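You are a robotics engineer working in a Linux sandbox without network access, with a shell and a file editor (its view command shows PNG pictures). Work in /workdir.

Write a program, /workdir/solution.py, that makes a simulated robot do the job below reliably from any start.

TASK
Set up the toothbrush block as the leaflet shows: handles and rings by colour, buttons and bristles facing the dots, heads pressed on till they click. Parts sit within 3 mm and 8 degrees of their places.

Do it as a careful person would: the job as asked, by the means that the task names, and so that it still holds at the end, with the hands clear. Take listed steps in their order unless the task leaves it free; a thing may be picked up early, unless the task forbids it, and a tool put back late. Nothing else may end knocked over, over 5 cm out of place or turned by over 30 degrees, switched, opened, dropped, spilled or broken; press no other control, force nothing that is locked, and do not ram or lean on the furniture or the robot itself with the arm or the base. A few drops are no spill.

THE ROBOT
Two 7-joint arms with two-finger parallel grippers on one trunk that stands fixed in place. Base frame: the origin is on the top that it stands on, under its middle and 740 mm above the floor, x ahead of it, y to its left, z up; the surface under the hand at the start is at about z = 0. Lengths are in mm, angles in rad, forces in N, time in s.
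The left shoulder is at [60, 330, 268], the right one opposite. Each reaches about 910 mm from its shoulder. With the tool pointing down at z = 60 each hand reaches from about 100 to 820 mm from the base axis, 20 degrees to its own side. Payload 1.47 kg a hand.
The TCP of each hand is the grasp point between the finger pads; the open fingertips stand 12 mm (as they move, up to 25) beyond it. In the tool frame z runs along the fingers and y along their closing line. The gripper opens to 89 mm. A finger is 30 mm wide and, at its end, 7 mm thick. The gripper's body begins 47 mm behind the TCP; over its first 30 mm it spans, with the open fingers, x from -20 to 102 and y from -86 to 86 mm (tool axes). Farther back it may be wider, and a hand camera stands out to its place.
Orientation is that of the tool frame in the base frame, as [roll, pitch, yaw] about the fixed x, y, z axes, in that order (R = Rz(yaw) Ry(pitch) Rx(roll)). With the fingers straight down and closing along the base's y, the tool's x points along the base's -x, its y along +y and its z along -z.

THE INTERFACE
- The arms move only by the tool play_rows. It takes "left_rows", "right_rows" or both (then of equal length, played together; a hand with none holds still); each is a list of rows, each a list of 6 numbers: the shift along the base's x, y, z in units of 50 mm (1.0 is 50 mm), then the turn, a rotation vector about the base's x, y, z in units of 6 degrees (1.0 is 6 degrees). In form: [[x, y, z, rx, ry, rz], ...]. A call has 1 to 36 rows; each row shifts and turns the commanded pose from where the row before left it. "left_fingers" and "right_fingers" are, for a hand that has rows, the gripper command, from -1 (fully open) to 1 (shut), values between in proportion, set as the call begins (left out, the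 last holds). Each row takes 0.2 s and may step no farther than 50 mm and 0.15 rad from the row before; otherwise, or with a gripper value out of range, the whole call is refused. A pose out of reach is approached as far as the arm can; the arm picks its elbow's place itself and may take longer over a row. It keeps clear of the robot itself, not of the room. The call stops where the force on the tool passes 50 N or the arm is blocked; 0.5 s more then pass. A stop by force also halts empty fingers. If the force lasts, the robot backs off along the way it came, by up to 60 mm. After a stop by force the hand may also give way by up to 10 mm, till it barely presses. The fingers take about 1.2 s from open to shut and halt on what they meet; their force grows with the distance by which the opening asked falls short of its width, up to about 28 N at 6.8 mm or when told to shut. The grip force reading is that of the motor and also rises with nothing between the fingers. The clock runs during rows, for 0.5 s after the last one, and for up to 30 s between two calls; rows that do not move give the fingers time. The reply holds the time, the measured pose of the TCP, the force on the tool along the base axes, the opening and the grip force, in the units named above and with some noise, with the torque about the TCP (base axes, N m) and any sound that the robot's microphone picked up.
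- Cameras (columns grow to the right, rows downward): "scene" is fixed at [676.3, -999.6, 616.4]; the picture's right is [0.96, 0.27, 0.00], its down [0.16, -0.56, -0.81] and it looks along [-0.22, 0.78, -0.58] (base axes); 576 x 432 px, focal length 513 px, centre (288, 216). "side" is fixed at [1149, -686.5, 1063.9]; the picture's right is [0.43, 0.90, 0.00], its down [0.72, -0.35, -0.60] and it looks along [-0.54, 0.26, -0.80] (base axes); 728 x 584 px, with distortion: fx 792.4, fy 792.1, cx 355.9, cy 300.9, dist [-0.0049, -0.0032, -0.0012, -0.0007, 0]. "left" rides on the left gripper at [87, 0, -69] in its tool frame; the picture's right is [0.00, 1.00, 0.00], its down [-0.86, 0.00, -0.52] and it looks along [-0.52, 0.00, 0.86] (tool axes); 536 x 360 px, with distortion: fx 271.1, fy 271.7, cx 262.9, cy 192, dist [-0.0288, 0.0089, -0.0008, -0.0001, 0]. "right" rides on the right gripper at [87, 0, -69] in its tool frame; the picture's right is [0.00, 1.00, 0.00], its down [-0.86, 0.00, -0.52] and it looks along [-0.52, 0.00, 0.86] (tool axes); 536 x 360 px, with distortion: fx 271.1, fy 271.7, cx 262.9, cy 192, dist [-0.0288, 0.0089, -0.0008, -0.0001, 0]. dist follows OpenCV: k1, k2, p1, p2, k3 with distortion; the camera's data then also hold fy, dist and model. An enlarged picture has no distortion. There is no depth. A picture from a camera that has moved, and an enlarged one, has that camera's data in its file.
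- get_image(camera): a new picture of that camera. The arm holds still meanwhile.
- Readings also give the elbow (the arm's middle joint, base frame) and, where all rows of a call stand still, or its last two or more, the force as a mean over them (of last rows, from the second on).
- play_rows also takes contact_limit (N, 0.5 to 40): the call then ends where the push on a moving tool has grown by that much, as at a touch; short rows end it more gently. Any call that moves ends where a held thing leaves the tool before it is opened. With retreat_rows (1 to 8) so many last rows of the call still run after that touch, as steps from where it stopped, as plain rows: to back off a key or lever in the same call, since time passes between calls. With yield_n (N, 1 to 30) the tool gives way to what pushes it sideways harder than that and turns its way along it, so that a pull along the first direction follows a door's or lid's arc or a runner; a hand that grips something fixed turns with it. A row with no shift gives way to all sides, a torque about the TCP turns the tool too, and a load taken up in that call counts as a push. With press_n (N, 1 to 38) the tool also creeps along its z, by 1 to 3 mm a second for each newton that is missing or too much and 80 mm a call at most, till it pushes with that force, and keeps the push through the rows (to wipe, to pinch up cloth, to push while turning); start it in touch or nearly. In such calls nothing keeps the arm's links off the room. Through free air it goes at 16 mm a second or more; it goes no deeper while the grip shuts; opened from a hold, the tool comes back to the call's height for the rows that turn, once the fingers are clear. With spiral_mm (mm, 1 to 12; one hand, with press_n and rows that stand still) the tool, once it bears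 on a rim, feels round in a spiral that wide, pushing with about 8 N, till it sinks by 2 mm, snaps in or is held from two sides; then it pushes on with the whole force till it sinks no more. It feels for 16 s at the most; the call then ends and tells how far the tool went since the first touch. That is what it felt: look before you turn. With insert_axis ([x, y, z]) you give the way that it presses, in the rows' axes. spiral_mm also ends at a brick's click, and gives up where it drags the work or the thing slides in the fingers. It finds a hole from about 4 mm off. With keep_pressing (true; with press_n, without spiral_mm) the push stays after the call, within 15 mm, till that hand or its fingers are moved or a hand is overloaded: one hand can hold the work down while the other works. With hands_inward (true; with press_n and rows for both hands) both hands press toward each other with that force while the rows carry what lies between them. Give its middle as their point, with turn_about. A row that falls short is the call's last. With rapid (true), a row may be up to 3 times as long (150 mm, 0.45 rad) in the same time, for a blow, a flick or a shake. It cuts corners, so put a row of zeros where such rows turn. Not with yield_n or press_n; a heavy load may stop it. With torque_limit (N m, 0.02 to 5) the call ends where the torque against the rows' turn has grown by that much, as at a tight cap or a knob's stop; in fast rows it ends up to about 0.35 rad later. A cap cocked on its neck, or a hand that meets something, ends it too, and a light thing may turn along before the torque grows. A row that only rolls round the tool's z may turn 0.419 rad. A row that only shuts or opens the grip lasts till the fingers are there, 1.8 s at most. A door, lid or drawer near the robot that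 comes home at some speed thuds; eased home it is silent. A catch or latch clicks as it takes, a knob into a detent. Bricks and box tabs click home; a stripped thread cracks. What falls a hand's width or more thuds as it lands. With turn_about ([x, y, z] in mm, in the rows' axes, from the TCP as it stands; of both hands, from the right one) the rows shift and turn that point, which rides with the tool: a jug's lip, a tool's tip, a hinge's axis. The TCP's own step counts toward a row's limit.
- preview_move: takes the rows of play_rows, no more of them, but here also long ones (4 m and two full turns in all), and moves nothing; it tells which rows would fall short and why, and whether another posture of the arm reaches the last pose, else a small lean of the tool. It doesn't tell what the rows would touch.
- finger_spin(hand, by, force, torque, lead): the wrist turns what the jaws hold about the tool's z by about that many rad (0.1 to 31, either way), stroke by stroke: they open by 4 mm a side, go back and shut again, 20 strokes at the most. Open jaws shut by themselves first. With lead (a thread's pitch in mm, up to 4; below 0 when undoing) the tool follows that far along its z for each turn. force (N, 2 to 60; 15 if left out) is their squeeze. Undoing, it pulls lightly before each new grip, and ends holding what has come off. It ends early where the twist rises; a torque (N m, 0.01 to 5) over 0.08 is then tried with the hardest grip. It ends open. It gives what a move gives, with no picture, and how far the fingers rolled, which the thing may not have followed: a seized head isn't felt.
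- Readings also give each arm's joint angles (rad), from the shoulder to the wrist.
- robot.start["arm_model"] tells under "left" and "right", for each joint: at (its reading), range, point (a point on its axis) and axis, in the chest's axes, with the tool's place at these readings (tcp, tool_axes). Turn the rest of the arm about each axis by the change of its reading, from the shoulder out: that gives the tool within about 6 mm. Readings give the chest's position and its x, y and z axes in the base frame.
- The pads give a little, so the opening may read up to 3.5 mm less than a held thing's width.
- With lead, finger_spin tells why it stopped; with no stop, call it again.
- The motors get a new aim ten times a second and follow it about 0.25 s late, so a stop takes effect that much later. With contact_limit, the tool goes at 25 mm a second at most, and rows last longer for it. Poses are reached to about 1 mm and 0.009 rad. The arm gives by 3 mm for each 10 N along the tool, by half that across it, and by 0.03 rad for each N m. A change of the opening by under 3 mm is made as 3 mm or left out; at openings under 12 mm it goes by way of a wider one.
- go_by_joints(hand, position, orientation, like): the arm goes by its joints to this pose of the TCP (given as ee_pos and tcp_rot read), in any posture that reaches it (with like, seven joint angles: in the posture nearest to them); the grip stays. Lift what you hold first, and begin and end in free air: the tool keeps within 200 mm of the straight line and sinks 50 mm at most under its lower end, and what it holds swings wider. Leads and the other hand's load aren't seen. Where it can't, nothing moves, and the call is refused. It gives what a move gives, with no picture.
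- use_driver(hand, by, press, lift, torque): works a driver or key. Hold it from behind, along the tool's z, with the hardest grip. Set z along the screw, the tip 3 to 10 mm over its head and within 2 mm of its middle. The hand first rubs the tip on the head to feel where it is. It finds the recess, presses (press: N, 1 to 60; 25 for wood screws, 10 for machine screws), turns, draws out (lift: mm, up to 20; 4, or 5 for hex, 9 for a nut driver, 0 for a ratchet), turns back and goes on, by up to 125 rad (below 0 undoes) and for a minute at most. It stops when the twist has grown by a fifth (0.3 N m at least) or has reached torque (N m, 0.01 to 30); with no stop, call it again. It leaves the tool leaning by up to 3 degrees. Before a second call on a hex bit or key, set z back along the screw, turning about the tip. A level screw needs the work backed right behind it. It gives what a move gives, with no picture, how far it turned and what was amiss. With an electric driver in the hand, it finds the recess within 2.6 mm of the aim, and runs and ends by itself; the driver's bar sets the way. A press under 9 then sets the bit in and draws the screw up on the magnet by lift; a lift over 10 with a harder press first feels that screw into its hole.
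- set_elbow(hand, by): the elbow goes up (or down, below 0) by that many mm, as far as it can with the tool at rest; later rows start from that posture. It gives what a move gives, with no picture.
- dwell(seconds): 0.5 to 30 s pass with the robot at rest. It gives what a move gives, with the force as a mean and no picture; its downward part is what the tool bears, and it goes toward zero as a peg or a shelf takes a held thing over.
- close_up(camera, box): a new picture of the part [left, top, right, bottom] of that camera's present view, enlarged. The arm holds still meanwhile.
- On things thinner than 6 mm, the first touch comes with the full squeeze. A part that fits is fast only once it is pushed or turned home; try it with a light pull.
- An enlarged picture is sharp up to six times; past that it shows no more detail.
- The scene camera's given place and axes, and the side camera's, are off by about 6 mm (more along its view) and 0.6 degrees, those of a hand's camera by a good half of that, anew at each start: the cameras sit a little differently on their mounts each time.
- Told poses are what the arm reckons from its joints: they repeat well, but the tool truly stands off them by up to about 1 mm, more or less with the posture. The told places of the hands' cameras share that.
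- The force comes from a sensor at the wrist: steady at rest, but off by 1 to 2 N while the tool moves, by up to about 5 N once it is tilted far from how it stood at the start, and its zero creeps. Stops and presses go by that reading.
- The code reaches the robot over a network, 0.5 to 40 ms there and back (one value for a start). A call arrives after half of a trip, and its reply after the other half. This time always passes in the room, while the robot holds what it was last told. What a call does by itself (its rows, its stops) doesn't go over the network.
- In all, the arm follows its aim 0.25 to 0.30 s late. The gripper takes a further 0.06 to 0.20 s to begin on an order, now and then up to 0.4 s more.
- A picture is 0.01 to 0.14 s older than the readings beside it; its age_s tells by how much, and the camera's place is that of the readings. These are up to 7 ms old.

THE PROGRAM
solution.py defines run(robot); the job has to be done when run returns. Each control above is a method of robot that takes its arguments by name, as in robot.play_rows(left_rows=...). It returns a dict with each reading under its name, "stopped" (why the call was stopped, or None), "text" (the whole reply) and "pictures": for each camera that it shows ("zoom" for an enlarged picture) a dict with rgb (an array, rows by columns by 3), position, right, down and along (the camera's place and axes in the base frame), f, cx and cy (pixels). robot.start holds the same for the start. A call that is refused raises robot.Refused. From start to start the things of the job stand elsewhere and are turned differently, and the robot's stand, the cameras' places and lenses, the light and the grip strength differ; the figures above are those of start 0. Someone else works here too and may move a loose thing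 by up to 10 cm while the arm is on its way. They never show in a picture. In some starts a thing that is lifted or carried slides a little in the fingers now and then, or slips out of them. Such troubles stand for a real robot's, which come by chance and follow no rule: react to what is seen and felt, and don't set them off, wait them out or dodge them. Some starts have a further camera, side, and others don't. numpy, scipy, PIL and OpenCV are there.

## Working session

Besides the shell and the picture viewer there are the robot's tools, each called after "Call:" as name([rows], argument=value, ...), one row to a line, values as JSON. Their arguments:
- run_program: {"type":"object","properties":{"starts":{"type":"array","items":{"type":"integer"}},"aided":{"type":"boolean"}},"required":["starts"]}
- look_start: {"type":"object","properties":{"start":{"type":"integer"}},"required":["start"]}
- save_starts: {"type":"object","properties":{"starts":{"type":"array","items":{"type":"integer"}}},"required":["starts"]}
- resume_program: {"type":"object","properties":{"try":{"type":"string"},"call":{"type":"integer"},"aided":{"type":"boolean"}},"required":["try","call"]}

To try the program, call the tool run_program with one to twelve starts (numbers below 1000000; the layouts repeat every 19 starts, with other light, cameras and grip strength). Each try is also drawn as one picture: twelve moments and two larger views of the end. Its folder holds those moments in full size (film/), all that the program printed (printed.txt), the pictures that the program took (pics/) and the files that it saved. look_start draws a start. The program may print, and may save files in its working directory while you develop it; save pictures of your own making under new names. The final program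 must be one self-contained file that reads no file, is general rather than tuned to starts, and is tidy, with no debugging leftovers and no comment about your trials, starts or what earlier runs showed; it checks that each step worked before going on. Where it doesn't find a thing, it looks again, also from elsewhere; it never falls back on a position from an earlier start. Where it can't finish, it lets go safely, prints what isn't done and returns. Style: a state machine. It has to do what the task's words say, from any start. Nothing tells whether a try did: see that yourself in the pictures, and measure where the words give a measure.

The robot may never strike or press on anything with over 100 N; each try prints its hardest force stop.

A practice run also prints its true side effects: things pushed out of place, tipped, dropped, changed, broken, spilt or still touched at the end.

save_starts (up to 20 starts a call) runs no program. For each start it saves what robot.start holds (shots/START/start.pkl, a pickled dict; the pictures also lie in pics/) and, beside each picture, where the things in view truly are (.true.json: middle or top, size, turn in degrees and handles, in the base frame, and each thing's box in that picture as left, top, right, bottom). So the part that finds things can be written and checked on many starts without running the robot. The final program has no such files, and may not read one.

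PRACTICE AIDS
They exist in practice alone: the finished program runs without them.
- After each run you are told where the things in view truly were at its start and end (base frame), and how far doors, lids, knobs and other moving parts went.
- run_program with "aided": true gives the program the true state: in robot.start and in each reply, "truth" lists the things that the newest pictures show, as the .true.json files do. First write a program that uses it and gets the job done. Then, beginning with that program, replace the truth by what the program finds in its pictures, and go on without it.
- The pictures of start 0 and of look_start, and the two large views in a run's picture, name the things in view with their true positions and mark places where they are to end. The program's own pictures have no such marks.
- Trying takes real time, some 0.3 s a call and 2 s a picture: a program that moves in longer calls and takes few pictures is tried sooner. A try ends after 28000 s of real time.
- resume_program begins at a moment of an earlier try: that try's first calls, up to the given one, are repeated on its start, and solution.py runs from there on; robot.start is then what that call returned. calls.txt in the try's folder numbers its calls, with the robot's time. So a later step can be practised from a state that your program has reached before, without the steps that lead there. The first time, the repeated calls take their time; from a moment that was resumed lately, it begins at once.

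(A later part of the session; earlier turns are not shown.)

Call:
run_program(starts=[20,31,19,25,27,28,32,34,35,36], aided=true)

```text
start 20: the program ran to its end; ended at 1294 s after 674 calls; force stops 0; side effects: none; picture: runs/027_start20/film.png
truly, at the start (base frame, mm): toothbrush block middle [262.0, 82.0, 15.0], turned -129.0 degrees; teal toothbrush handle middle [165.0, 242.0, 79.0], turned -33.0 degrees; teal marker ring middle [83.0, -179.0, 3.0], turned -155.0 degrees; brush cover middle [390.0, -181.0, 18.0], turned -14.0 degrees; pink toothbrush handle middle [308.0, 378.0, 79.0], turned -91.0 degrees; pink marker ring middle [143.0, -188.0, 3.0], turned 36.0 degrees; brush cover middle [243.0, -425.0, 18.0], turned -105.0 degrees; rinsing beaker middle [310.0, -330.0, 43.0], turned -100.0 degrees; mint toothpaste tube middle [259.0, 316.0, 65.0], turned 90.0 degrees; brush head middle [209.0, -155.0, 44.0], turned -120.0 degrees; brush head middle [209.0, -206.0, 44.0], turned -55.0 degrees; leaflet middle [558.0, 59.0, 133.0], turned -92.0 degrees
truly, at the end (base frame, mm): toothbrush block middle [262.0, 82.0, 15.0], turned -129.0 degrees; teal toothbrush handle middle [324.0, 159.0, 86.0], turned -129.0 degrees; teal marker ring middle [325.0, 159.0, 142.0], turned 77.0 degrees; brush cover middle [324.0, 159.0, 198.0], turned -3.0 degrees; pink toothbrush handle middle [285.0, 110.0, 86.0], turned -129.0 degrees; pink marker ring middle [284.0, 110.0, 142.0], turned -22.0 degrees; brush cover middle [285.0, 110.0, 198.0], turned 10.0 degrees; rinsing beaker middle [207.0, 13.0, 50.0], turned 91.0 degrees; mint toothpaste tube middle [249.0, 65.0, 72.0], turned 52.0 degrees; brush head middle [284.0, 111.0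, 179.0], turned -127.0 degrees; brush head middle [324.0, 159.0, 179.0], turned -129.0 degrees; leaflet middle [558.0, 59.0, 133.0], turned -92.0 degrees

start 31: the program ran to its end; ended at 1061 s after 507 calls; force stops 0; side effects: none; picture: runs/027_start31/film.png
truly, at the start (base frame, mm): toothbrush block middle [352.0, -176.0, 15.0], turned -110.0 degrees; teal toothbrush handle middle [177.0, -137.0, 79.0], turned -28.0 degrees; teal marker ring middle [391.0, -420.0, 3.0], turned 25.0 degrees; brush cover middle [552.0, -240.0, 18.0], turned -154.0 degrees; pink toothbrush handle middle [125.0, 20.0, 79.0], turned -84.0 degrees; pink marker ring middle [598.0, -481.0, 13.0], turned -154.0 degrees; brush cover middle [285.0, -352.0, 18.0], turned -150.0 degrees; rinsing beaker middle [757.0, -433.0, 43.0], turned 54.0 degrees; mint toothpaste tube middle [112.0, -50.0, 65.0], turned -50.0 degrees; brush head middle [470.0, -385.0, 44.0], turned -75.0 degrees; brush head middle [506.0, -421.0, 44.0], turned -10.0 degrees; leaflet middle [584.0, 14.0, 133.0], turned -47.0 degrees
truly, at the end (base frame, mm): toothbrush block middle [352.0, -176.0, 15.0], turned -110.0 degrees; teal toothbrush handle middle [386.0, -84.0, 86.0], turned -108.0 degrees; teal marker ring middle [387.0, -84.0, 142.0], turned 8.0 degrees; brush cover middle [365.0, -143.0, 199.0], turned -120.0 degrees; pink toothbrush handle middle [365.0, -142.0, 86.0], turned -109.0 degrees; pink marker ring middle [365.0, -142.0, 142.0], turned -141.0 degrees; brush cover middle [386.0, -84.0, 198.0], turned -100.0 degrees; rinsing beaker middle [322.0, -259.0, 50.0], turned 160.0 degrees; mint toothpaste tube middle [346.0, -197.0, 72.0], turned -110.0 degrees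; brush head middle [365.0, -142.0, 179.0], turned -110.0 degrees; brush head middle [386.0, -84.0, 179.0], turned -107.0 degrees; leaflet middle [584.0, 14.0, 133.0], turned -47.0 degrees

start 19: the program ran to its end; ended at 1078 s after 539 calls; force stops 0; side effects: none; picture: runs/027_start19/film.png
truly, at the start (base frame, mm): toothbrush block middle [425.0, -259.0, 15.0], turned -46.0 degrees; teal toothbrush handle middle [275.0, -232.0, 79.0], turned -19.0 degrees; teal marker ring middle [673.0, -488.0, 3.0], turned -168.0 degrees; brush cover middle [617.0, -299.0, 18.0], turned -72.0 degrees; pink toothbrush handle middle [178.0, -194.0, 79.0], turned -92.0 degrees; pink marker ring middle [703.0, -529.0, 3.0], turned 134.0 degrees; brush cover middle [749.0, -458.0, 18.0], turned 25.0 degrees; rinsing beaker middle [318.0, -379.0, 43.0], turned -4.0 degrees; mint toothpaste tube middle [442.0, -113.0, 65.0], turned -166.0 degrees; brush head middle [505.0, -421.0, 44.0], turned -75.0 degrees; brush head middle [541.0, -457.0, 44.0], turned -10.0 degrees; leaflet middle [599.0, -25.0, 133.0], turned -46.0 degrees
truly, at the end (base frame, mm): toothbrush block middle [425.0, -259.0, 15.0], turned -46.0 degrees; teal toothbrush handle middle [357.0, -188.0, 86.0], turned -44.0 degrees; teal marker ring middle [358.0, -188.0, 142.0], turned -99.0 degrees; brush cover middle [401.0, -233.0, 199.0], turned -91.0 degrees; pink toothbrush handle middle [401.0, -233.0, 86.0], turned -46.0 degrees; pink marker ring middle [401.0, -233.0, 142.0], turned 169.0 degrees; brush cover middle [357.0, -188.0, 198.0], turned 37.0 degrees; rinsing beaker middle [486.0, -322.0, 50.0], turned -40.0 degrees; mint toothpaste tube middle [440.0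, -274.0, 72.0], turned 134.0 degrees; brush head middle [400.0, -233.0, 179.0], turned -47.0 degrees; brush head middle [357.0, -189.0, 179.0], turned -48.0 degrees; leaflet middle [599.0, -25.0, 133.0], turned -46.0 degrees

start 25: the program ran to its end; ended at 3080 s after 1233 calls; force stops 0; side effects: none; picture: runs/027_start25/film.png
truly, at the start (base frame, mm): toothbrush block middle [358.0, -178.0, 15.0], turned -51.0 degrees; teal toothbrush handle middle [134.0, -93.0, 79.0], turned -49.0 degrees; teal marker ring middle [397.0, -438.0, 3.0], turned 35.0 degrees; brush cover middle [640.0, -344.0, 18.0], turned 106.0 degrees; pink toothbrush handle middle [129.0, -184.0, 79.0], turned -67.0 degrees; pink marker ring middle [620.0, -433.0, 3.0], turned -25.0 degrees; brush cover middle [485.0, -172.0, 18.0], turned -156.0 degrees; rinsing beaker middle [552.0, -249.0, 43.0], turned -163.0 degrees; mint toothpaste tube middle [207.0, -41.0, 65.0], turned -68.0 degrees; brush head middle [470.0, -385.0, 44.0], turned -75.0 degrees; brush head middle [506.0, -421.0, 44.0], turned -10.0 degrees; leaflet middle [573.0, 19.0, 133.0], turned -34.0 degrees
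truly, at the end (base frame, mm): toothbrush block middle [358.0, -178.0, 15.0], turned -51.0 degrees; teal toothbrush handle middle [161.0, 64.0, 79.0], turned 145.0 degrees; teal marker ring middle [161.0, 63.0, 135.0], turned 18.0 degrees; brush cover middle [640.0, -344.0, 18.0], turned 106.0 degrees; pink toothbrush handle middle [335.0, -150.0, 86.0], turned -51.0 degrees; pink marker ring middle [335.0, -150.0, 142.0], turned -45.0 degrees; brush cover middle [485.0, -172.0, 18.0], turned -156.0 degrees; rinsing beaker middle [552.0, -249.0, 43.0], turned -163.0 degrees; mint toothpaste tube middle [207.0, -41.0, 65.0], turned -68.0 degrees; brush head middle [162.0, 65.0, 179.0], turned 162.0 degrees; brush head middle [506.0, -421.0, 44.0], turned -10.0 degrees

start 27: the program ran to its end; ended at 1030 s after 578 calls; force stops 0; side effects: none; picture: runs/027_start27/film.png
truly, at the start (base frame, mm): toothbrush block middle [431.0, -253.0, 15.0], turned 144.0 degrees; teal toothbrush handle middle [207.0, -257.0, 79.0], turned -35.0 degrees; teal marker ring middle [751.0, -400.0, 3.0], turned -60.0 degrees; brush cover middle [331.0, -365.0, 18.0], turned -2.0 degrees; pink toothbrush handle middle [273.0, -148.0, 79.0], turned -39.0 degrees; pink marker ring middle [687.0, -497.0, 3.0], turned 152.0 degrees; brush cover middle [418.0, -558.0, 18.0], turned 140.0 degrees; rinsing beaker middle [379.0, -453.0, 43.0], turned -128.0 degrees; mint toothpaste tube middle [153.0, -82.0, 65.0], turned -74.0 degrees; brush head middle [505.0, -421.0, 44.0], turned -75.0 degrees; brush head middle [541.0, -457.0, 44.0], turned -10.0 degrees; leaflet middle [588.0, -40.0, 133.0], turned -51.0 degrees
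truly, at the end (base frame, mm): toothbrush block middle [431.0, -253.0, 15.0], turned 144.0 degrees; teal toothbrush handle middle [511.0, -310.0, 86.0], turned 144.0 degrees; teal marker ring middle [511.0, -310.0, 142.0], turned -47.0 degrees; brush cover middle [511.0, -310.0, 199.0], turned -79.0 degrees; pink toothbrush handle middle [461.0, -274.0, 86.0], turned 142.0 degrees; pink marker ring middle [461.0, -274.0, 142.0], turned 155.0 degrees; brush cover middle [460.0, -274.0, 198.0], turned 161.0 degrees; rinsing beaker middle [360.0, -201.0, 50.0], turned 35.0 degrees; mint toothpaste tube middle [414.0, -240.0, 72.0], turned -36.0 degrees; brush head middle [461.0, -273.0, 179.0], turned 141.0 degrees; brush head middle [512.0, -309.0, 179.0], turned 145.0 degrees; leaflet middle [588.0, -40.0, 133.0], turned -51.0 degrees

start 28: the program ran to its end; ended at 1361 s after 722 calls; force stops 0; side effects: none; picture: runs/027_start28/film.png
truly, at the start (base frame, mm): toothbrush block middle [375.0, 230.0, 15.0], turned 54.0 degrees; teal toothbrush handle middle [529.0, 337.0, 79.0], turned -73.0 degrees; teal marker ring middle [100.0, 176.0, 3.0], turned 20.0 degrees; brush cover middle [248.0, 39.0, 18.0], turned 9.0 degrees; pink toothbrush handle middle [587.0, 290.0, 79.0], turned -180.0 degrees; pink marker ring middle [175.0, -58.0, 3.0], turned 104.0 degrees; brush cover middle [34.0, 141.0, 18.0], turned 110.0 degrees; rinsing beaker middle [243.0, -134.0, 43.0], turned -6.0 degrees; mint toothpaste tube middle [687.0, 354.0, 65.0], turned 71.0 degrees; brush head middle [180.0, 96.0, 44.0], turned -165.0 degrees; brush head middle [144.0, 60.0, 44.0], turned -100.0 degrees; leaflet middle [629.0, 35.0, 133.0], turned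 -141.0 degrees
truly, at the end (base frame, mm): toothbrush block middle [375.0, 230.0, 15.0], turned 54.0 degrees; teal toothbrush handle middle [316.0, 150.0, 86.0], turned 63.0 degrees; teal marker ring middle [316.0, 151.0, 142.0], turned 124.0 degrees; brush cover middle [316.0, 150.0, 199.0], turned 77.0 degrees; pink toothbrush handle middle [353.0, 201.0, 86.0], turned 47.0 degrees; pink marker ring middle [353.0, 201.0, 142.0], turned 173.0 degrees; brush cover middle [353.0, 201.0, 198.0], turned 163.0 degrees; rinsing beaker middle [428.0, 302.0, 50.0], turned 118.0 degrees; mint toothpaste tube middle [388.0, 248.0, 72.0], turned 54.0 degrees; brush head middle [354.0, 200.0, 179.0], turned 61.0 degrees; brush head middle [317.0, 150.0, 179.0], turned 44.0 degrees; leaflet middle [630.0, 33.0, 133.0], turned -142.0 degrees

start 32: the program ran to its end; ended at 964 s after 517 calls; force stops 0; side effects: none; picture: runs/027_start32/film.png
truly, at the start (base frame, mm): toothbrush block middle [332.0, -217.0, 15.0], turned -44.0 degrees; teal toothbrush handle middle [175.0, -222.0, 79.0], turned -37.0 degrees; teal marker ring middle [417.0, -376.0, 3.0], turned -29.0 degrees; brush cover middle [657.0, -600.0, 18.0], turned -93.0 degrees; pink toothbrush handle middle [288.0, -9.0, 79.0], turned -84.0 degrees; pink marker ring middle [640.0, -481.0, 3.0], turned 90.0 degrees; brush cover middle [429.0, -98.0, 18.0], turned -43.0 degrees; rinsing beaker middle [666.0, -276.0, 43.0], turned -46.0 degrees; mint toothpaste tube middle [213.0, 92.0, 65.0], turned -175.0 degrees; brush head middle [470.0, -385.0, 44.0], turned -75.0 degrees; brush head middle [506.0, -421.0, 44.0], turned -10.0 degrees; leaflet middle [571.0, 19.0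, 133.0], turned -45.0 degrees
truly, at the end (base frame, mm): toothbrush block middle [332.0, -217.0, 15.0], turned -44.0 degrees; teal toothbrush handle middle [262.0, -149.0, 86.0], turned -43.0 degrees; teal marker ring middle [262.0, -149.0, 142.0], turned 57.0 degrees; brush cover middle [306.0, -192.0, 198.0], turned -87.0 degrees; pink toothbrush handle middle [306.0, -192.0, 86.0], turned -44.0 degrees; pink marker ring middle [306.0, -193.0, 142.0], turned 107.0 degrees; brush cover middle [262.0, -149.0, 199.0], turned -68.0 degrees; rinsing beaker middle [395.0, -278.0, 50.0], turned -90.0 degrees; mint toothpaste tube middle [347.0, -232.0, 72.0], turned 136.0 degrees; brush head middle [261.0, -149.0, 179.0], turned -45.0 degrees; brush head middle [306.0, -193.0, 179.0], turned -44.0 degrees; leaflet middle [571.0, 19.0, 133.0], turned -45.0 degrees

start 34: the program ran to its end; ended at 998 s after 517 calls; force stops 0; side effects: none; picture: runs/027_start34/film.png
truly, at the start (base frame, mm): toothbrush block middle [412.0, 294.0, 15.0], turned 125.0 degrees; teal toothbrush handle middle [430.0, 418.0, 79.0], turned -101.0 degrees; teal marker ring middle [88.0, 25.0, 13.0], turned -137.0 degrees; brush cover middle [208.0, 302.0, 18.0], turned -57.0 degrees; pink toothbrush handle middle [440.0, 489.0, 79.0], turned -163.0 degrees; pink marker ring middle [27.0, 109.0, 3.0], turned 75.0 degrees; brush cover middle [149.0, -57.0, 18.0], turned 103.0 degrees; rinsing beaker middle [189.0, -122.0, 43.0], turned 38.0 degrees; mint toothpaste tube middle [611.0, 323.0, 65.0], turned 116.0 degrees; brush head middle [180.0, 96.0, 44.0], turned -165.0 degrees; brush head middle [144.0, 60.0, 44.0], turned -100.0 degrees; leaflet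 middle [574.0, 18.0, 133.0], turned -122.0 degrees
truly, at the end (base frame, mm): toothbrush block middle [412.0, 294.0, 15.0], turned 125.0 degrees; teal toothbrush handle middle [469.0, 214.0, 86.0], turned 125.0 degrees; teal marker ring middle [469.0, 213.0, 142.0], turned 6.0 degrees; brush cover middle [468.0, 213.0, 199.0], turned -60.0 degrees; pink toothbrush handle middle [433.0, 264.0, 86.0], turned 126.0 degrees; pink marker ring middle [433.0, 265.0, 142.0], turned 61.0 degrees; brush cover middle [433.0, 264.0, 198.0], turned 113.0 degrees; rinsing beaker middle [361.0, 365.0, 50.0], turned -118.0 degrees; mint toothpaste tube middle [399.0, 311.0, 72.0], turned 126.0 degrees; brush head middle [470.0, 214.0, 179.0], turned 126.0 degrees; brush head middle [434.0, 265.0, 179.0], turned 124.0 degrees; leaflet middle [574.0, 18.0, 133.0], turned -122.0 degrees

start 35: the program ran to its end; ended at 995 s after 524 calls; force stops 0; side effects: none; picture: runs/027_start35/film.png
truly, at the start (base frame, mm): toothbrush block middle [428.0, -243.0, 15.0], turned -47.0 degrees; teal toothbrush handle middle [229.0, -249.0, 79.0], turned -48.0 degrees; teal marker ring middle [480.0, -523.0, 3.0], turned -93.0 degrees; brush cover middle [271.0, -345.0, 18.0], turned -2.0 degrees; pink toothbrush handle middle [142.0, -156.0, 79.0], turned -49.0 degrees; pink marker ring middle [710.0, -592.0, 3.0], turned 67.0 degrees; brush cover middle [520.0, -218.0, 18.0], turned -56.0 degrees; rinsing beaker middle [646.0, -432.0, 43.0], turned 24.0 degrees; mint toothpaste tube middle [248.0, -41.0, 65.0], turned -173.0 degrees; brush head middle [505.0, -421.0, 44.0], turned -75.0 degrees; brush head middle [541.0, -457.0, 44.0], turned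 -10.0 degrees; leaflet middle [670.0, -97.0, 133.0], turned -55.0 degrees
truly, at the end (base frame, mm): toothbrush block middle [428.0, -243.0, 15.0], turned -47.0 degrees; teal toothbrush handle middle [362.0, -171.0, 86.0], turned -48.0 degrees; teal marker ring middle [363.0, -171.0, 142.0], turned -64.0 degrees; brush cover middle [404.0, -217.0, 198.0], turned -17.0 degrees; pink toothbrush handle middle [404.0, -217.0, 86.0], turned -48.0 degrees; pink marker ring middle [404.0, -217.0, 142.0], turned -124.0 degrees; brush cover middle [362.0, -171.0, 198.0], turned -110.0 degrees; rinsing beaker middle [489.0, -309.0, 50.0], turned -12.0 degrees; mint toothpaste tube middle [442.0, -259.0, 72.0], turned 132.0 degrees; brush head middle [362.0, -172.0, 179.0], turned -53.0 degrees; brush head middle [404.0, -217.0, 179.0], turned -48.0 degrees; leaflet middle [670.0, -97.0, 133.0], turned -55.0 degrees

start 36: the program ran to its end; ended at 1462 s after 691 calls; force stops 0; side effects: none; picture: runs/027_start36/film.png
truly, at the start (base frame, mm): toothbrush block middle [328.0, -269.0, 15.0], turned 29.0 degrees; teal toothbrush handle middle [142.0, -245.0, 79.0], turned -51.0 degrees; teal marker ring middle [446.0, -533.0, 3.0], turned 9.0 degrees; brush cover middle [397.0, -453.0, 18.0], turned -9.0 degrees; pink toothbrush handle middle [174.0, -91.0, 79.0], turned -74.0 degrees; pink marker ring middle [671.0, -509.0, 3.0], turned 47.0 degrees; brush cover middle [647.0, -243.0, 18.0], turned 27.0 degrees; rinsing beaker middle [738.0, -397.0, 43.0], turned -173.0 degrees; mint toothpaste tube middle [92.0, 71.0, 65.0], turned -126.0 degrees; brush head middle [470.0, -456.0, 44.0], turned -75.0 degrees; brush head middle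 [506.0, -492.0, 44.0], turned -10.0 degrees; leaflet middle [507.0, -23.0, 133.0], turned -36.0 degrees
truly, at the end (base frame, mm): toothbrush block middle [328.0, -269.0, 15.0], turned 29.0 degrees; teal toothbrush handle middle [243.0, -317.0, 86.0], turned 32.0 degrees; teal marker ring middle [243.0, -317.0, 142.0], turned 118.0 degrees; brush cover middle [243.0, -317.0, 198.0], turned 20.0 degrees; pink toothbrush handle middle [297.0, -287.0, 86.0], turned 30.0 degrees; pink marker ring middle [297.0, -287.0, 142.0], turned 78.0 degrees; brush cover middle [297.0, -287.0, 198.0], turned 98.0 degrees; rinsing beaker middle [404.0, -225.0, 50.0], turned -24.0 degrees; mint toothpaste tube middle [346.0, -258.0, 72.0], turned -150.0 degrees; brush head middle [243.0, -318.0, 179.0], turned 30.0 degrees; brush head middle [297.0, -288.0, 179.0], turned 33.0 degrees; leaflet middle [507.0, -23.0, 133.0], turned -36.0 degrees
```

```bash
cd /workdir && python3 dg.py '027_*' | sed 's/#[0-9]*//g' | cut -c1-1500
```

```text
== runs/027_start19
| teha R0.8/0 [-0.7 0.4 0. ] y3.1  | piha R2.2/12 [0.5 0.1 0. ] y-3.2  | teri R1.4/0 [ 0.4 -0.3 0. ]  | piri R1.2/0 [-0.1 -0.4 0. ]  | tehe R1.5/0 [-0. -1.2 5.1] y2.7/3.1 PRESS snap33 [0.4 0.6 0. ] y2.9/6.2 TURN | tehe R0.8/0 [-0.6 -0. 0. ] y-2.4/1.6  | pihe R1.5/0 snap@ [0.2 0.2 0. ] y-3.2/-3.4 TURN | pihe R0.9/0 [-0. 0.3 0. ] y-1.6/-0.9  | teco R1.5/12 [-0.1 -0.1 0. ]  | pico R0.8/0 [0.2 0.3 0. ]  | tu R2.2/12 [0.5 0.4 0. ] y-0.5  | be R0.9/0 [-0.8 0.2 0. ]  
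  !The block is set up.
== runs/027_start20
| teha L2.5/24 [-1. 0.3 0. ] y0.1  | piha L0.9/0 [-0.1 -0.4 0. ] y0.3  | teri L5.0/24 [-0.4 -0.1 0. ]  | piri R4.7/24 [-0.4 0.1 0. ]  | tehe L3.2/12 [-0.1 0.7 4.3] y-1.1/0.1 PRESS snap27 [1.1 0.2 0. ] y-1.9/0.4  | pihe R2.3/0 [-0.3 -0.2 5.5] y1.6/0.3 PRESS snap27 [ 0.8 0.6 -0. ] y-0.2/0.3  | teco R0.8/0 [0. 0.3 0. ]  | pico R1.5/12 [-0.2 -0.4 0. ]  | tu L2.2/12 [0.2 0.1 0. ] y-0.0  | be R1.4/0 [-0.5 1.3 0. ]  
  !The block is set up.
== runs/027_start25
| teha R0.8/0 [-0.4 -0.1 0. ] y-0.4  | piha R2.2/12 [ 0.9 -1. 0. ] y0.4  | teri R1.3/0 
  !PICK: the teal ring is not where it was expected
 | teri R1.2/0 [-0.8 -0.4 0. ]  | piri R1.3/0 [-1.4 0.7 0. ]  | tehe R1.5/0 [ 3.1 15.3 14.4] y-2.4/-0.4 PLAN | tehe R1.4/9 
  !PLACE: the teal ring is not where it was expected
  !MEASURE: the teal handle is not where it was expected
 | teha R15.6/114RELAY | teha R13.0/55RELAY | teha R0.9/0 
  !PICK: the right hand did not get to its goal (stopped in row 12 (right hand): the force on the tool changed by as much as was asked; the commanded pose now lies on the ro
 | teha R1.4/0 
  !PICK: the right hand did not get to its goal (stopped in row 12 (right hand): the force on the tool changed by as much as was asked; the commanded pose now lies on the ro
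 | teha L11.4/78RELAY | teha L9.7/35 
  !PLACE: the left hand did not get to its goal (None)
 | teha L11.9/35 
  !PLACE: the left hand did not get to its goal (None)
  !Not done: teal handle, teal ring, teal head, pink head, teal cover, pink cover, tube, beaker
== runs/027_start27
| teha R2.0/12 [0.5 0.3 0. ] y-0.1  | piha R0.9/0 [0.5 0.1 0. ] y-1.2  | teri R2.1/0 [-0. -0.2 0. ]  | piri R1.2/0 [-0.3 0.4 0. ]  | tehe R1.6/0 snap@ [ 0.7 0. -0. ] y0.6/0.0  | pihe R1.6/0 [0.6 0.2 4.7] y-2.1/-1.2 PRESS snap27 [-0.4 0.4 0. ] y-1.9/-2.0  | teco R0.9/0 [-0.7 -0.4 0. ]  | pico R0.8/0 [-0.5 0.2 0. ]  | tu R2.2/12 [0.5 0.3 0. ] y-0.3  | be R1.0/0 [-0.1 -0.4 0. ]  [-0.6 -1.2 0. ] y-0.6  
  !The block is set up.
== runs/027_start28
| teha L0.9/0 [-0.7 1. 0. ] y0.9  | piha L0.9/0 [-0.2 0.4 0. ] y0.7  | teri L4.3/24 [0.5 0.4 0. ]  | piri L1.3/0 [ 0.3 -0.5 0. ]  | tehe L1.6/0 snap@ [0.7 0.1 0. ] y-19.6/1.4 TURN | tehe L0.8/0 [ 0.8 -0. -0. ] y-12.7/11.2  | pihe L1.6/0 [-0.3 -0. 5.5] y14.3/0.7 PRESS snap27 [ 0.1 0. -0. ] y15.3/0.6 TURN | pihe L0.9/0 [0.3 0.2 0. ] y5.6/-7.1  | teco L0.8/0 [ 0.3 -0.4 0. ]  | pico L2.5/24 [ 0.3 -0. 0. ]  | tu L2.2/12 thud@ 
  !PLACE: the tube is not where it was expected
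 | tu L14.2/97RELAY 
  !PLACE: the left hand did not get to its goal (stopped in row 7 (left hand): the held thing left the tool; the commanded pose is now the measured one)
  !RECOVER: the tube is not where it was expected
 | tu L12.1/75RELAY | tu L10.9/52 [1.6 0.6 0. ] y0.3  | be L0.9/0 [0.7 0.8 0. ]  
  !The block is set up.
== runs/027_start31
| teha R0.9/0 [-0.5 -1. 0. ] y-0.7  | piha R1.1/0 [-0.4 -0.2 0. ] y-0.2  | teri R1.3/0 [-0.4 -0.7 0. ]  | piri R1.8/0 [-0.4 -1.1 0. ]  | tehe R1.6/0 [0.3 0.6 5.3] y1.8/-0.7 PRESS snap27 [ 0.4 0.2 -0. ] y1.6/2.1  | pihe R1.6/0 snap@ [ 0.7 -0.3 -0. ] y-3.8/1.6  | teco R1.5/12 [-0.2 -0.2 0. ]  | pico R0.8/0 [ 0.4 -0.1 0. ]  | tu R2.3/12 [0.6 0.2 0. ] y0.1  | be R1.8/12 [ 0.6 -0.5 0. ]  
  !The block is set up.
== runs/027_start32
| teha R1.5/12 [-0.1 -0.2 0. ] y0.1  | piha R0.9/0 [ 0.5 -0.3 0. ] y0.2  | teri R2.2/0 [0.2 0.4 0. ]  | piri R1.3/0 [0.1 0.9 0. ]  | tehe R1.6/0 snap@ [0.2 0.3 0. ] y-0.8/1.7  | pihe R1.6/0 [-0.7 -0.5 5.9] y0.1/0.2 PRESS snap33 [0.3 0.8 0. ] y-0.8/-0.2  | teco R0.9/0 [0.3 0.6 0. ]  | pico R0.8/0 [0. 0.2 0. ]  | tu R2.2/12 [0.6 0.2 0. ] y-0.4  | be R0.9/0 
  !PICK: the beaker is not where it was expected
 | be R0.9/0 [0.6 0. 0. ]  
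  !The block is set up.
== runs/027_start34
| teha L0.9/0 [-0.3 0.2 0. ] y0.7  | piha L0.8/0 [0.3 1. 0. ] y0.8  | teri L11.9/24 [-0. 0.8 0. ]  | piri L4.3/12 [-0.4 0. 0. ]  | tehe L1.6/0 snap@ [0.4 0.2 0. ] y0.3/0.9  | pihe L1.7/0 [0.1 0. 5.6] y-1.6/0.8 PRESS snap@ [ 0. -0.1 0. ] y-1.3/-0.4  | teco L2.4/24 [-0.1 -0.1 0. ]  | pico L1.3/0 [0.6 0.3 0. ]  | tu L2.3/12 [ 0. -0.2 0. ] y0.8  | be L1.0/0 [-1.2 -0.1 0. ]  
  !The block is set up.
== runs/027_start35
| teha R1.5/12 [1.2 1.3 0. ] y-1.4  | piha R1.7/12 [1.1 1. 0. ] y-1.3  | teri R1.2/0 [1.4 0.8 0. ]  | piri R2.4/12 [1.2 1.3 0. ]  | tehe R1.5/0 [-0.6 0.4 7. ] y-4.6/-1.4 PRESS snap27 [-1.3 0.4 0. ] y-3.7/-0.6  | pihe R1.5/0 [ 0.3 -0.7 7.5] y-0.6/-1.3 PRESS snap27 [-0.7 0.1 0. ] y0.4/-0.6  | teco R0.9/0 [-0.6 -0.3 0. ]  | pico R1.5/12 [0.4 0.8 0. ]  | tu R2.2/12 [-0.4 -2.2 0. ] y-1.1  | be R0.9/0 [ 1.8 -1.2 0. ]  
  !The block is set up.
== runs/027_start36
| teha R2.5/24 [-0.1 -0.7 0. ] y1.1  | piha R0.9/0 [-0.8 0.4 0. ] y0.3  | teri R1.3/0 [0.8 0.1 0. ]  | piri R1.2/0 [ 0.7 -0.5 0. ]  | tehe R1.5/0 [-0.6 -0.2 6.1] y0.7/1.1 PRESS snap33 [-0. 0. 0.] y-1.0/2.1  | pihe R1.5/0 snap@ [-0.3 -0.3 0. ] y3.4/-0.0  | teco R0.8/0 [-0.2 0. 0. ]  
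  !MEASURE: the pink cover is not where it was expected
 | pico R2.3/0 [-0.6 0.1 0. ]  | tu R2.2/12 
  !PICK: the tube is not where it was expected
 | tu R2.2/12 [0.6 0.5 0. ] y0.0  | be R1.6/12 [0.4 0.7 0. ]  
  !The block is set up.
```

```bash
cd /workdir && cat pr.sh; sh pr.sh 027_start28 "MEASURE pink ring" 75 190
```

```text
# pr.sh run pattern-start nlines
awk -v p="$2" 'f||$0~p{f=1;print}' runs/$1/printed.txt | grep -v '^ *$' | grep -v 'spot_part\|genexpr' | sed "s/stopped in row//; s/contact_limit/cl/; s/brush's //; s/(.* hand)://" | cut -c1-${4:-190} | head -${3:-40}
MEASURE pink ring #190 813s
  [60] #192 measure pink ring 1 p0.66 s0.70 sh1.00 d -0.7 0.6 0.1 err -0.3 -0.0 -0.6 y-0.0 t2.9/0
  [61] #194 measure pink ring 2 p0.68 s0.70 sh1.00 d 0.6 -0.2 0.6 err 0.3 -0.1 0.0 y0.0 t2.8/0
  seat [ 0.3 -0.5  0. ]  State.MEASURE
MEASURE pink ring #194 820s
  [62] #196 measure teal head 1 p0.85 s0.85 sh1.00 d -1.1 -1.2 -0.0 err -0.0 0.0 0.3 y1.5 t0.5/0
  [63] #198 measure teal head 2 p0.86 s0.86 sh1.00 d 0.1 0.1 -0.5 err 0.0 0.1 -0.2 y-0.3 t0.5/0
MAKE_PLAN teal head #198 839s
  plan left 1.6 (9, 15, 5, 0, None, 20) lean 0 [ 1.3 -0.6  0.   2.7  0.   1.1 -0.3] [ 0.6 -0.5  0.   2.6  0.   1.1  1.7] 
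PICK teal head #198 842s
  [64] #201 touch_up teal head 1 p0.81 s0.77 sh1.00 d -0.1 0.0 0.0 err -0.1 0.1 0.3 y-0.3 t0.0/0
  [65] #203 touch_up teal head 1 p0.78 s0.72 sh1.00 d -0.1 -0.2 0.0 err -0.2 -0.2 0.3 y-0.3 t0.0/0
    #212 grasp  [144.5, 58.8, 37.7] F [1.6, -0.9, 0.0] w 14.4  
PLACE teal head #214 867s
  [66] #218 see_held teal head 2 p0.64 s0.60 sh0.34 d 1.1 -0.5 1.3 err 1.2 0.8 0.2 y20.7 t0.2/0
  [67] #218 see_load teal ring 2 p0.55 s0.66 sh1.00 d 0.5 -0.1 0.0 err 0.4 -0.4 0.0 y-0.0 t0.0/0
  [68] #221 see_held teal head 2 p0.67 s0.70 sh0.33 d -0.3 0.1 -0.2 err 1.1 0.1 1.2 y20.7 t0.2/0
  [69] #221 see_load teal ring 2 p0.48 s0.67 sh0.96 d -0.1 0.1 0.0 err 0.3 -0.3 0.0 y-0.0 t0.0/0
    #222 insert {'cl': 4} [317.0, 152.2, 185.2] F [-0.4, -0.4, 0.3] w 14.4  14  TOUCH 
    #223 place {'cl': 18} [319.0, 150.1, 172.3] F [-1.0, 0.4, 1.0] w 14.4  20  TOUCH {'heard': 'snap'}
MEASURE teal head #227 911s
  [70] #229 measure teal head 1 p0.70 s0.82 sh1.00 d -2.0 0.2 0.0 err 0.4 -0.8 1.2 y-1.2 t1.0/1
  [71] #231 measure teal head 2 p0.68 s0.69 sh1.00 d -0.1 0.6 -1.2 err 0.1 -0.0 0.0 y-0.9 t1.3/1
  [72] #234 measure teal handle 1 p0.94 s0.82 sh0.59 d 0.3 -2.0 -0.0 err 0.6 -0.0 -0.0 y1.0 t0.3/0
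  [73] #236 measure teal handle 2 p0.87 s0.79 sh0.59 d -0.7 -0.1 -0.1 err 0.2 0.1 -0.1 y1.1 t0.5/0
  seat [0.7 0.1 0. ] y-19.6/1.4 State.TURN
TURN teal head #236 973s
MAKE_PLAN teal head #236 973s
  plan left 0.8 (9, 15, 5, 0, None, 20) lean 0 [ 0.6 -0.5  0.   2.6  0.   1.1 -0.2] [ 0.6 -0.5  0.   2.6  0.   1.1  0.2] 
  [74] #239 touch_up teal head 1 p0.66 s0.76 sh1.00 d -1.1 0.3 0.0 err -1.0 0.2 -0.2 y-0.9 t0.0/1
  [75] #241 touch_up teal head 1 p0.72 s0.75 sh1.00 d -0.1 0.2 0.0 err -1.0 0.4 -0.2 y-0.9 t0.0/1
    #245 grasp  [315.1, 151.5, 172.1] F [-0.6, 0.0, 0.4] w 14.4  
MEASURE teal head #250 995s
  [76] #252 measure teal head 1 p0.50 s0.93 sh1.00 d 0.9 -0.7 0.0 err -0.6 0.4 -0.1 y0.6 t1.4/1
  [77] #254 measure teal head 2 p0.57 s0.72 sh1.00 d 0.5 -0.2 0.1 err -0.0 0.1 -0.0 y-3.1 t1.4/1
  [78] #257 measure teal handle 1 p0.93 s0.78 sh0.60 d 0.4 -0.7 -0.0 err 0.6 -0.1 -0.0 y1.0 t0.3/0
  [79] #259 measure teal handle 2 p0.89 s0.74 sh0.59 d -1.2 0.0 -0.3 err -0.0 0.2 -0.3 y1.1 t0.6/0
  seat [ 0.8 -0.  -0. ] y-12.7/11.2 State.MEASURE
MEASURE teal head #259 1045s
  [80] #261 measure pink head 1 p0.91 s0.86 sh1.00 d -0.3 -1.0 -0.0 err -0.0 -0.0 0.3 y0.9 t0.3/0
  [81] #263 measure pink head 2 p0.76 s0.89 sh1.00 d 0.0 0.1 0.1 err -0.1 0.0 0.4 y-0.3 t0.4/0
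MAKE_PLAN pink head #263 1062s
  plan left 1.6 (9, 15, 5, 0, None, 20) lean 0 [ 1.1 -0.7  0.   2.7  0.   1.2  2.1] [ 0.4 -0.5  0.   2.5  0.   1.1 -1.1] 
PICK pink head #263 1062s
  [82] #266 touch_up pink head 1 p0.93 s0.69 sh1.00 d 0.2 0.0 0.0 err 0.2 0.1 0.3 y-0.3 t0.0/0
  [83] #268 touch_up pink head 1 p0.90 s0.76 sh1.00 d 0.1 -0.3 0.0 err 0.3 -0.3 0.3 y-0.3 t0.0/0
    #274 grasp  [180.7, 94.9, 38.3] F [-0.9, -0.5, 0.5] w 14.8  
PLACE pink head #276 1083s
  [84] #281 see_held pink head 2 p0.53 s0.74 sh0.42 d -0.6 -0.1 0.1 err -0.0 0.3 -0.3 y-13.9 t0.3/0
  [85] #281 see_load pink ring 2 p0.73 s0.64 sh1.00 d -0.4 0.3 0.0 err -0.1 0.1 -0.0 y0.0 t0.0/0
  [86] #284 see_held pink head 2 p0.52 s0.72 sh0.42 d -0.2 -0.1 -0.5 err 0.2 0.2 -0.0 y-13.9 t0.5/0
  [87] #284 see_load pink ring 2 p0.70 s0.65 sh0.99 d 0.2 -0.2 0.0 err 0.2 -0.1 -0.0 y0.0 t0.0/0
    #290 insert {'cl': 4} [353.9, 200.6, 186.7] F [-0.2, 0.3, 0.9] w 14.0  14  TOUCH 
    #291 place {'cl': 18} [357.2, 199.7, 178.4] F [-0.9, 0.4, 1.5] w 14.0  18  TOUCH 
MEASURE pink head #295 1140s
  [88] #297 measure pink head 1 p0.84 s0.78 sh1.00 d -3.3 1.0 0.0 err -0.5 -0.5 0.1 y-1.9 t1.5/1
  [89] #301 measure pink head 2 p0.66 s0.84 sh1.00 d 0.4 -0.0 0.3 err -0.0 -0.7 0.4 y-1.1 t1.3/1
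  seat [-0.3 -0.   5.5] y14.3/0.7 State.PRESS
PRESS pink head #301 1169s
  [90] #304 touch_up pink head 1 p0.60 s0.66 sh1.00 d -0.8 0.3 0.0 err -0.8 -0.4 0.4 y-1.1 t0.0/1
    #307 press {'cl': 3} [352.7, 201.0, 172.1] F [-0.3, 0.0, 1.1] w 44.4  16  TOUCH 
    #308 g {'press_n': 12} [354.9, 200.1, 171.7] F [-0.5, -0.4, 12.4] w 44.4  
    #311 press {'cl': 3} [353.7, 200.5, 172.0] F [-0.3, 0.3, 1.8] w 44.4  4  TOUCH 
    #312 g {'press_n': 20} [357.2, 198.8, 171.4] F [0.0, 0.1, 18.9] w 44.4  
    #318 press {'cl': 3} [352.9, 201.4, 171.9] F [-0.5, 0.0, 3.0] w 44.4  4  TOUCH 
    #319 g {'press_n': 27} [359.9, 197.9, 166.2] F [-1.2, 0.3, 27.4] w 44.4  {'heard': 'snap'}
MEASURE pink head #325 1216s
  [91] #327 measure pink head 1 p0.51 s0.89 sh1.00 d 1.9 -0.4 -0.0 err 0.7 0.3 -0.2 y-0.0 t0.7/0
  [92] #330 measure pink head 2 p0.46 s0.86 sh1.00 d -0.4 0.2 -0.1 err 0.3 0.5 -0.3 y-0.1 t0.7/0
  [93] #333 measure pink handle 1 p1.00 s0.80 sh0.58 d 0.2 -0.1 -0.0 err 0.3 -0.3 -0.0 y-0.7 t0.1/0
  [94] #335 measure pink handle 2 p0.95 s0.70 sh0.58 d -0.2 0.1 0.3 err 0.4 -0.2 0.3 y-0.9 t0.2/0
  seat [ 0.1  0.  -0. ] y15.3/0.6 State.TURN
TURN pink head #335 1259s
MAKE_PLAN pink head #335 1259s
  plan left 0.9 (9, 15, 5, 0, None, 20) lean 0 [ 0.4 -0.5  0.   2.5  0.   1.1  0.9] [ 0.4 -0.5  0.   2.5  0.   1.1  0.7] 
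```

```bash
cd /workdir && sh pr.sh 027_start25 "MEASURE pink ring" 50 190
```

```text
MEASURE pink ring #265 907s
  [86] #267 measure pink ring 1 p0.68 s0.80 sh1.00 d -1.4 1.2 0.0 err 1.1 1.2 0.3 y0.0 t2.4/0
  [87] #269 measure pink ring 2 p0.69 s0.61 sh1.00 d 0.1 -0.0 0.4 err 1.2 1.2 0.7 y0.0 t2.9/0
  seat [-1.4  0.7  0. ]  State.MEASURE
MEASURE pink ring #269 916s
  [88] #271 measure teal head 1 p0.89 s0.87 sh1.00 d 2.7 -1.3 -0.0 err 0.1 -0.2 0.3 y-0.5 t0.6/0
  [89] #273 measure teal head 2 p0.81 s0.82 sh1.00 d -0.3 0.3 -0.3 err 0.0 -0.2 0.0 y-0.6 t0.8/0
MAKE_PLAN teal head #273 941s
  plan right 1.5 (9, 15, 5, 0, None, 20) lean 0 [-0.1 -0.2  0.   2.3  0.   1.   0.3] [ 0.8 -0.5  0.   2.5  0.   1.1  0.8] 
PICK teal head #273 943s
  [90] #276 touch_up teal head 1 p0.86 s0.77 sh1.00 d 0.4 -0.5 0.0 err 0.4 -0.7 0.3 y-0.6 t0.0/0
  [91] #278 touch_up teal head 1 p0.77 s0.78 sh1.00 d 0.6 -1.1 0.0 err 1.0 -1.8 0.3 y-0.6 t0.0/0
    #283 grasp  [472.1, -386.8, 38.1] F [0.3, 0.8, 0.1] w 14.8  
PLACE teal head #285 962s
  [92] #290 see_held teal head 2 p0.32 s0.76 sh0.49 d -0.2 -1.7 -0.0 err 1.9 -1.0 0.5 y-0.1 t0.3/0
  [93] #290 see_load teal ring 2 p0.58 s0.79 sh1.00 d 0.4 -0.8 0.0 err 1.1 0.0 -0.0 y-0.0 t0.0/0
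  [94] #293 see_held teal head 2 p0.30 s0.85 sh0.49 d -0.2 -0.1 -0.2 err 1.8 -0.9 -0.2 y-0.1 t0.6/0
  [95] #293 see_load teal ring 2 p0.63 s0.77 sh0.96 d 0.1 -0.3 0.0 err 1.3 -0.3 -0.0 y-0.0 t0.0/0
    #297 insert {'cl': 4} [298.2, -99.5, 187.6] F [-0.3, 0.2, 0.1] w 14.8  14  TOUCH 
    #298 place {'cl': 18} [299.4, -97.7, 179.1] F [-1.0, -0.4, 1.2] w 14.8  17  TOUCH 
MEASURE teal head #302 1000s
  [96] #304 measure teal head 1 p0.58 s0.85 sh1.00 d -1.1 -1.4 0.0 err 1.6 0.6 0.2 y0.9 t0.9/1
  [97] #306 measure teal head 2 p0.68 s0.52 sh1.00 d 13.4 6.2 8.0 err 9.7 4.8 7.7 y-1.0 t8.8/1
  seat [ 3.1 15.3 14.4] y-2.4/-0.4 State.PLAN
MAKE_PLAN teal head #306 1022s
  plan right 1.4 (9, 15, 5, 0, None, 20) lean 9 [ 0.8 -0.4  0.   2.4  0.   1.1  0.3] [ 0.7 -0.3  0.   2.4  0.   1.3  0.2] 
PICK teal head #306 1023s
  [98] #309 touch_up teal head 1 p0.75 s0.51 sh1.00 d 1.2 -0.1 0.0 err 10.9 4.7 7.7 y-1.0 t8.8/1
  [99] #311 touch_up teal head 1 p0.75 s0.45 sh1.00 d -0.9 -0.3 0.0 err 10.0 4.4 7.7 y-1.0 t8.8/1
    #317 grasp  [310.0, -94.8, 186.7] F [-0.3, 0.2, -0.1] w 14.4  
PLACE teal head #319 1044s
  [100] #323 see_held teal head 2 p0.26 s0.76 sh0.56 d 0.5 -0.9 -4.0 err 11.6 4.3 1.6 y-0.8 t0.1/8
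  [101] #323 see_load teal ring 2 p0.36 s0.19 sh1.00 d -0.4 -0.3 0.0 err 16.8 7.4 -33.0 y0.0 t0.0/8
PLACE: the teal ring is not where it was expected
RECOVER teal head #323 1050s
    #324 recover  [299.4, -99.2, 217.0] F [-0.1, 0.3, -1.2] w 14.4  
  [102] #329 see_held teal head 2 p0.48 s0.75 sh0.55 d 0.0 0.1 -0.2 err 11.5 4.2 2.9 y-0.8 t8.7/1
    #330 move {'cl': 4} [310.1, -94.0, 209.6] F [-0.1, 0.1, 0.4] w 14.4  6  TOUCH 
    #331 set_down {'cl': 3} [309.3, -94.6, 209.6] F [-0.2, 0.0, 0.7] w 14.4  4  TOUCH 
REVIEW teal head #335 1074s
  [103] #336 confirm block 1 p0.88 s0.85 sh0.67 d -1.4 -0.6 -0.1 err -1.8 0.6 -0.1 y-0.4 t0.0/0
  [104] #338 confirm teal handle 1 p0.10 s0.13 sh0.85 d -0.6 3.5 -0.0 err 178.6 100.2 73.0 y-59.8 t0.0/90
  [105] #341 confirm teal handle 1 p0.10 s0.05 sh0.87 d 0.0 -0.2 -0.0 err 179.3 96.5 73.0 y-60.0 t0.0/90
  [106] #345 confirm teal handle 1 p0.12 s0.10 sh0.86 d -0.5 0.3 -0.0 err 178.8 97.0 73.0 y-59.8 t0.0/90
  [107] #346 confirm pink handle 1 p0.88 s0.87 sh0.78 d -1.8 -0.3 0.0 err -0.3 -0.6 0.0 y-1.1 t0.0/0
  [108] #347 confirm pink ring 1 p0.59 s0.75 sh0.75 d -1.8 -1.5 0.0 err -0.6 -0.3 0.0 y0.0 t0.0/0
  [109] #348 confirm teal head 1 p0.23 s0.03 sh0.23 d 3.5 1.5 0.0 err 178.8 200.4 199.4 y-60.8 t8.7/90
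  [110] #351 confirm teal head 1 p0.38 s0.22 sh1.00 d -0.2 0.5 -0.0 err 175.2 199.4 199.4 y-59.6 t8.7/90
  [111] #354 confirm teal head 1 p0.48 s0.25 sh1.00 d 3.9 4.9 0.0 err 179.3 203.5 199.4 y-57.7 t8.7/90
  [112] #356 confirm pink head 1 p0.71 s0.78 sh0.99 d -0.4 -0.9 -0.0 err -0.1 0.4 0.3 y1.3 t0.0/0
```

```bash
cd /workdir && for r in runs/01[4-9]* runs/02*; do echo -n "$(basename $r): "; grep -h "see_held.*head" $r/printed.txt | awk 'NR%2==1{printf "%s ", $(NF-1)}'; echo -n " | H "; grep -h "see_held.*handle" $r/printed.txt | awk 'NR%2==1{printf "%s ", $(NF-1)}' | cut -c1-40; echo; done | grep -v '^$'; grep -n "^20[3-9]\|^21[0-8]" runs/027_start28/calls.txt | cut -c1-250
```

```text
014_start0:  | H 
014_start7:  | H 
014_start9:  | H 
016_start1:  | H 
016_start11:  | H 
016_start14:  | H 
016_start15:  | H 
016_start3:  | H 
016_start9:  | H 
017_start1:  | H 
017_start14:  | H 
017_start15:  | H 
017_start3:  | H 
017_start7:  | H 
017_start9:  | H 
018_start15:  | H 
019_start15:  | H 
020_start7:  | H 
021_start7:  | H 
022_start7:  | H 
023_start7:  | H 
024_start13: y3.1 y1.3  | H y-0.2 y-0.3 
024_start14: y-0.1 y-0.3  | H y-0.0 y-0.9 
024_start15: y0.6 y1.4  | H y0.1 y0.2 
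024_start16: y-1.5 y-0.2  | H y-0.3 y-0.5 
024_start17: y2.6 y-2.2  | H y1.8 y0.5 
024_start18: y3.9 y-0.5  | H y0.3 y62.8 y0.3 
024_start6: y3.5 y-1.0  | H y0.7 y-0.1 
024_start7: y0.7 y1.7  | H y-0.0 y0.1 
024_start8: y0.1 y-1.2  | H y0.5 y-0.5 
025_start20: y1.0 y-1.0  | H y-0.5 y-0.8 y0.5 y0.4 
025_start21: y0.1 y0.8  | H y0.2 y-1.5 
025_start22: y1.1 y-0.2  | H y0.6 y-0.5 
025_start24: y0.1 y4.9  | H y0.5 y-0.1 
025_start26: y0.5 y0.6  | H y-0.6 y0.0 
025_start29: y1.1 y-0.6  | H y1.2 y0.4 
025_start30: y0.4 y0.5  | H y0.2 y1.9 
025_start31: y-0.6 y-0.6  | H y-0.2 y-0.3 y-39.2 y0.4 y-119.1 
025_start33: y-0.2 y1.2  | H y-0.9 y0.1 
025_start42: y-1.1 y3.0  | H y-0.9 y-0.9 
026_start31:  | H 
027_start19: y1.2 y1.1  | H y-3.8 y3.4 
027_start20: y-0.6 y-1.2  | H y0.0 y0.3 
027_start25: y-0.1 y-0.8  | H y-0.6 y-0.6 y-0.5 y56.9 y14.9 y0.6 y-1.5
027_start27: y-0.2 y1.7  | H y0.4 y1.3 
027_start28: y20.7 y-13.9  | H y-0.3 y-0.6 
027_start31: y-1.7 y0.6  | H y-0.2 y0.1 
027_start32: y0.2 y1.6  | H y-0.3 y0.1 
027_start34: y0.4 y0.9  | H y-0.9 y-0.4 
027_start35: y3.1 y-0.7  | H y-0.5 y-0.2 
027_start36: y0.5 y-0.4  | H y-1.6 y-0.6 
203:203 418.8 s close_up
204:204 419.7 s play_rows
205:205 424.8 s play_rows
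206:206 425.6 s play_rows
207:207 426.4 s play_rows
208:208 427.1 s play_rows
209:209 427.9 s play_rows
210:210 428.6 s play_rows
211:211 430.6 s play_rows
212:212 431.9 s play_rows
213:213 433.7 s play_rows
214:214 435.8 s play_rows
215:215 438.9 s go_by_joints
216:216 439.7 s play_rows
217:217 440.0 s close_up
218:218 440.4 s close_upgrep: runs/022_start7/printed.txt: No such file or directory
grep: runs/022_start7/printed.txt: No such file or directory
```

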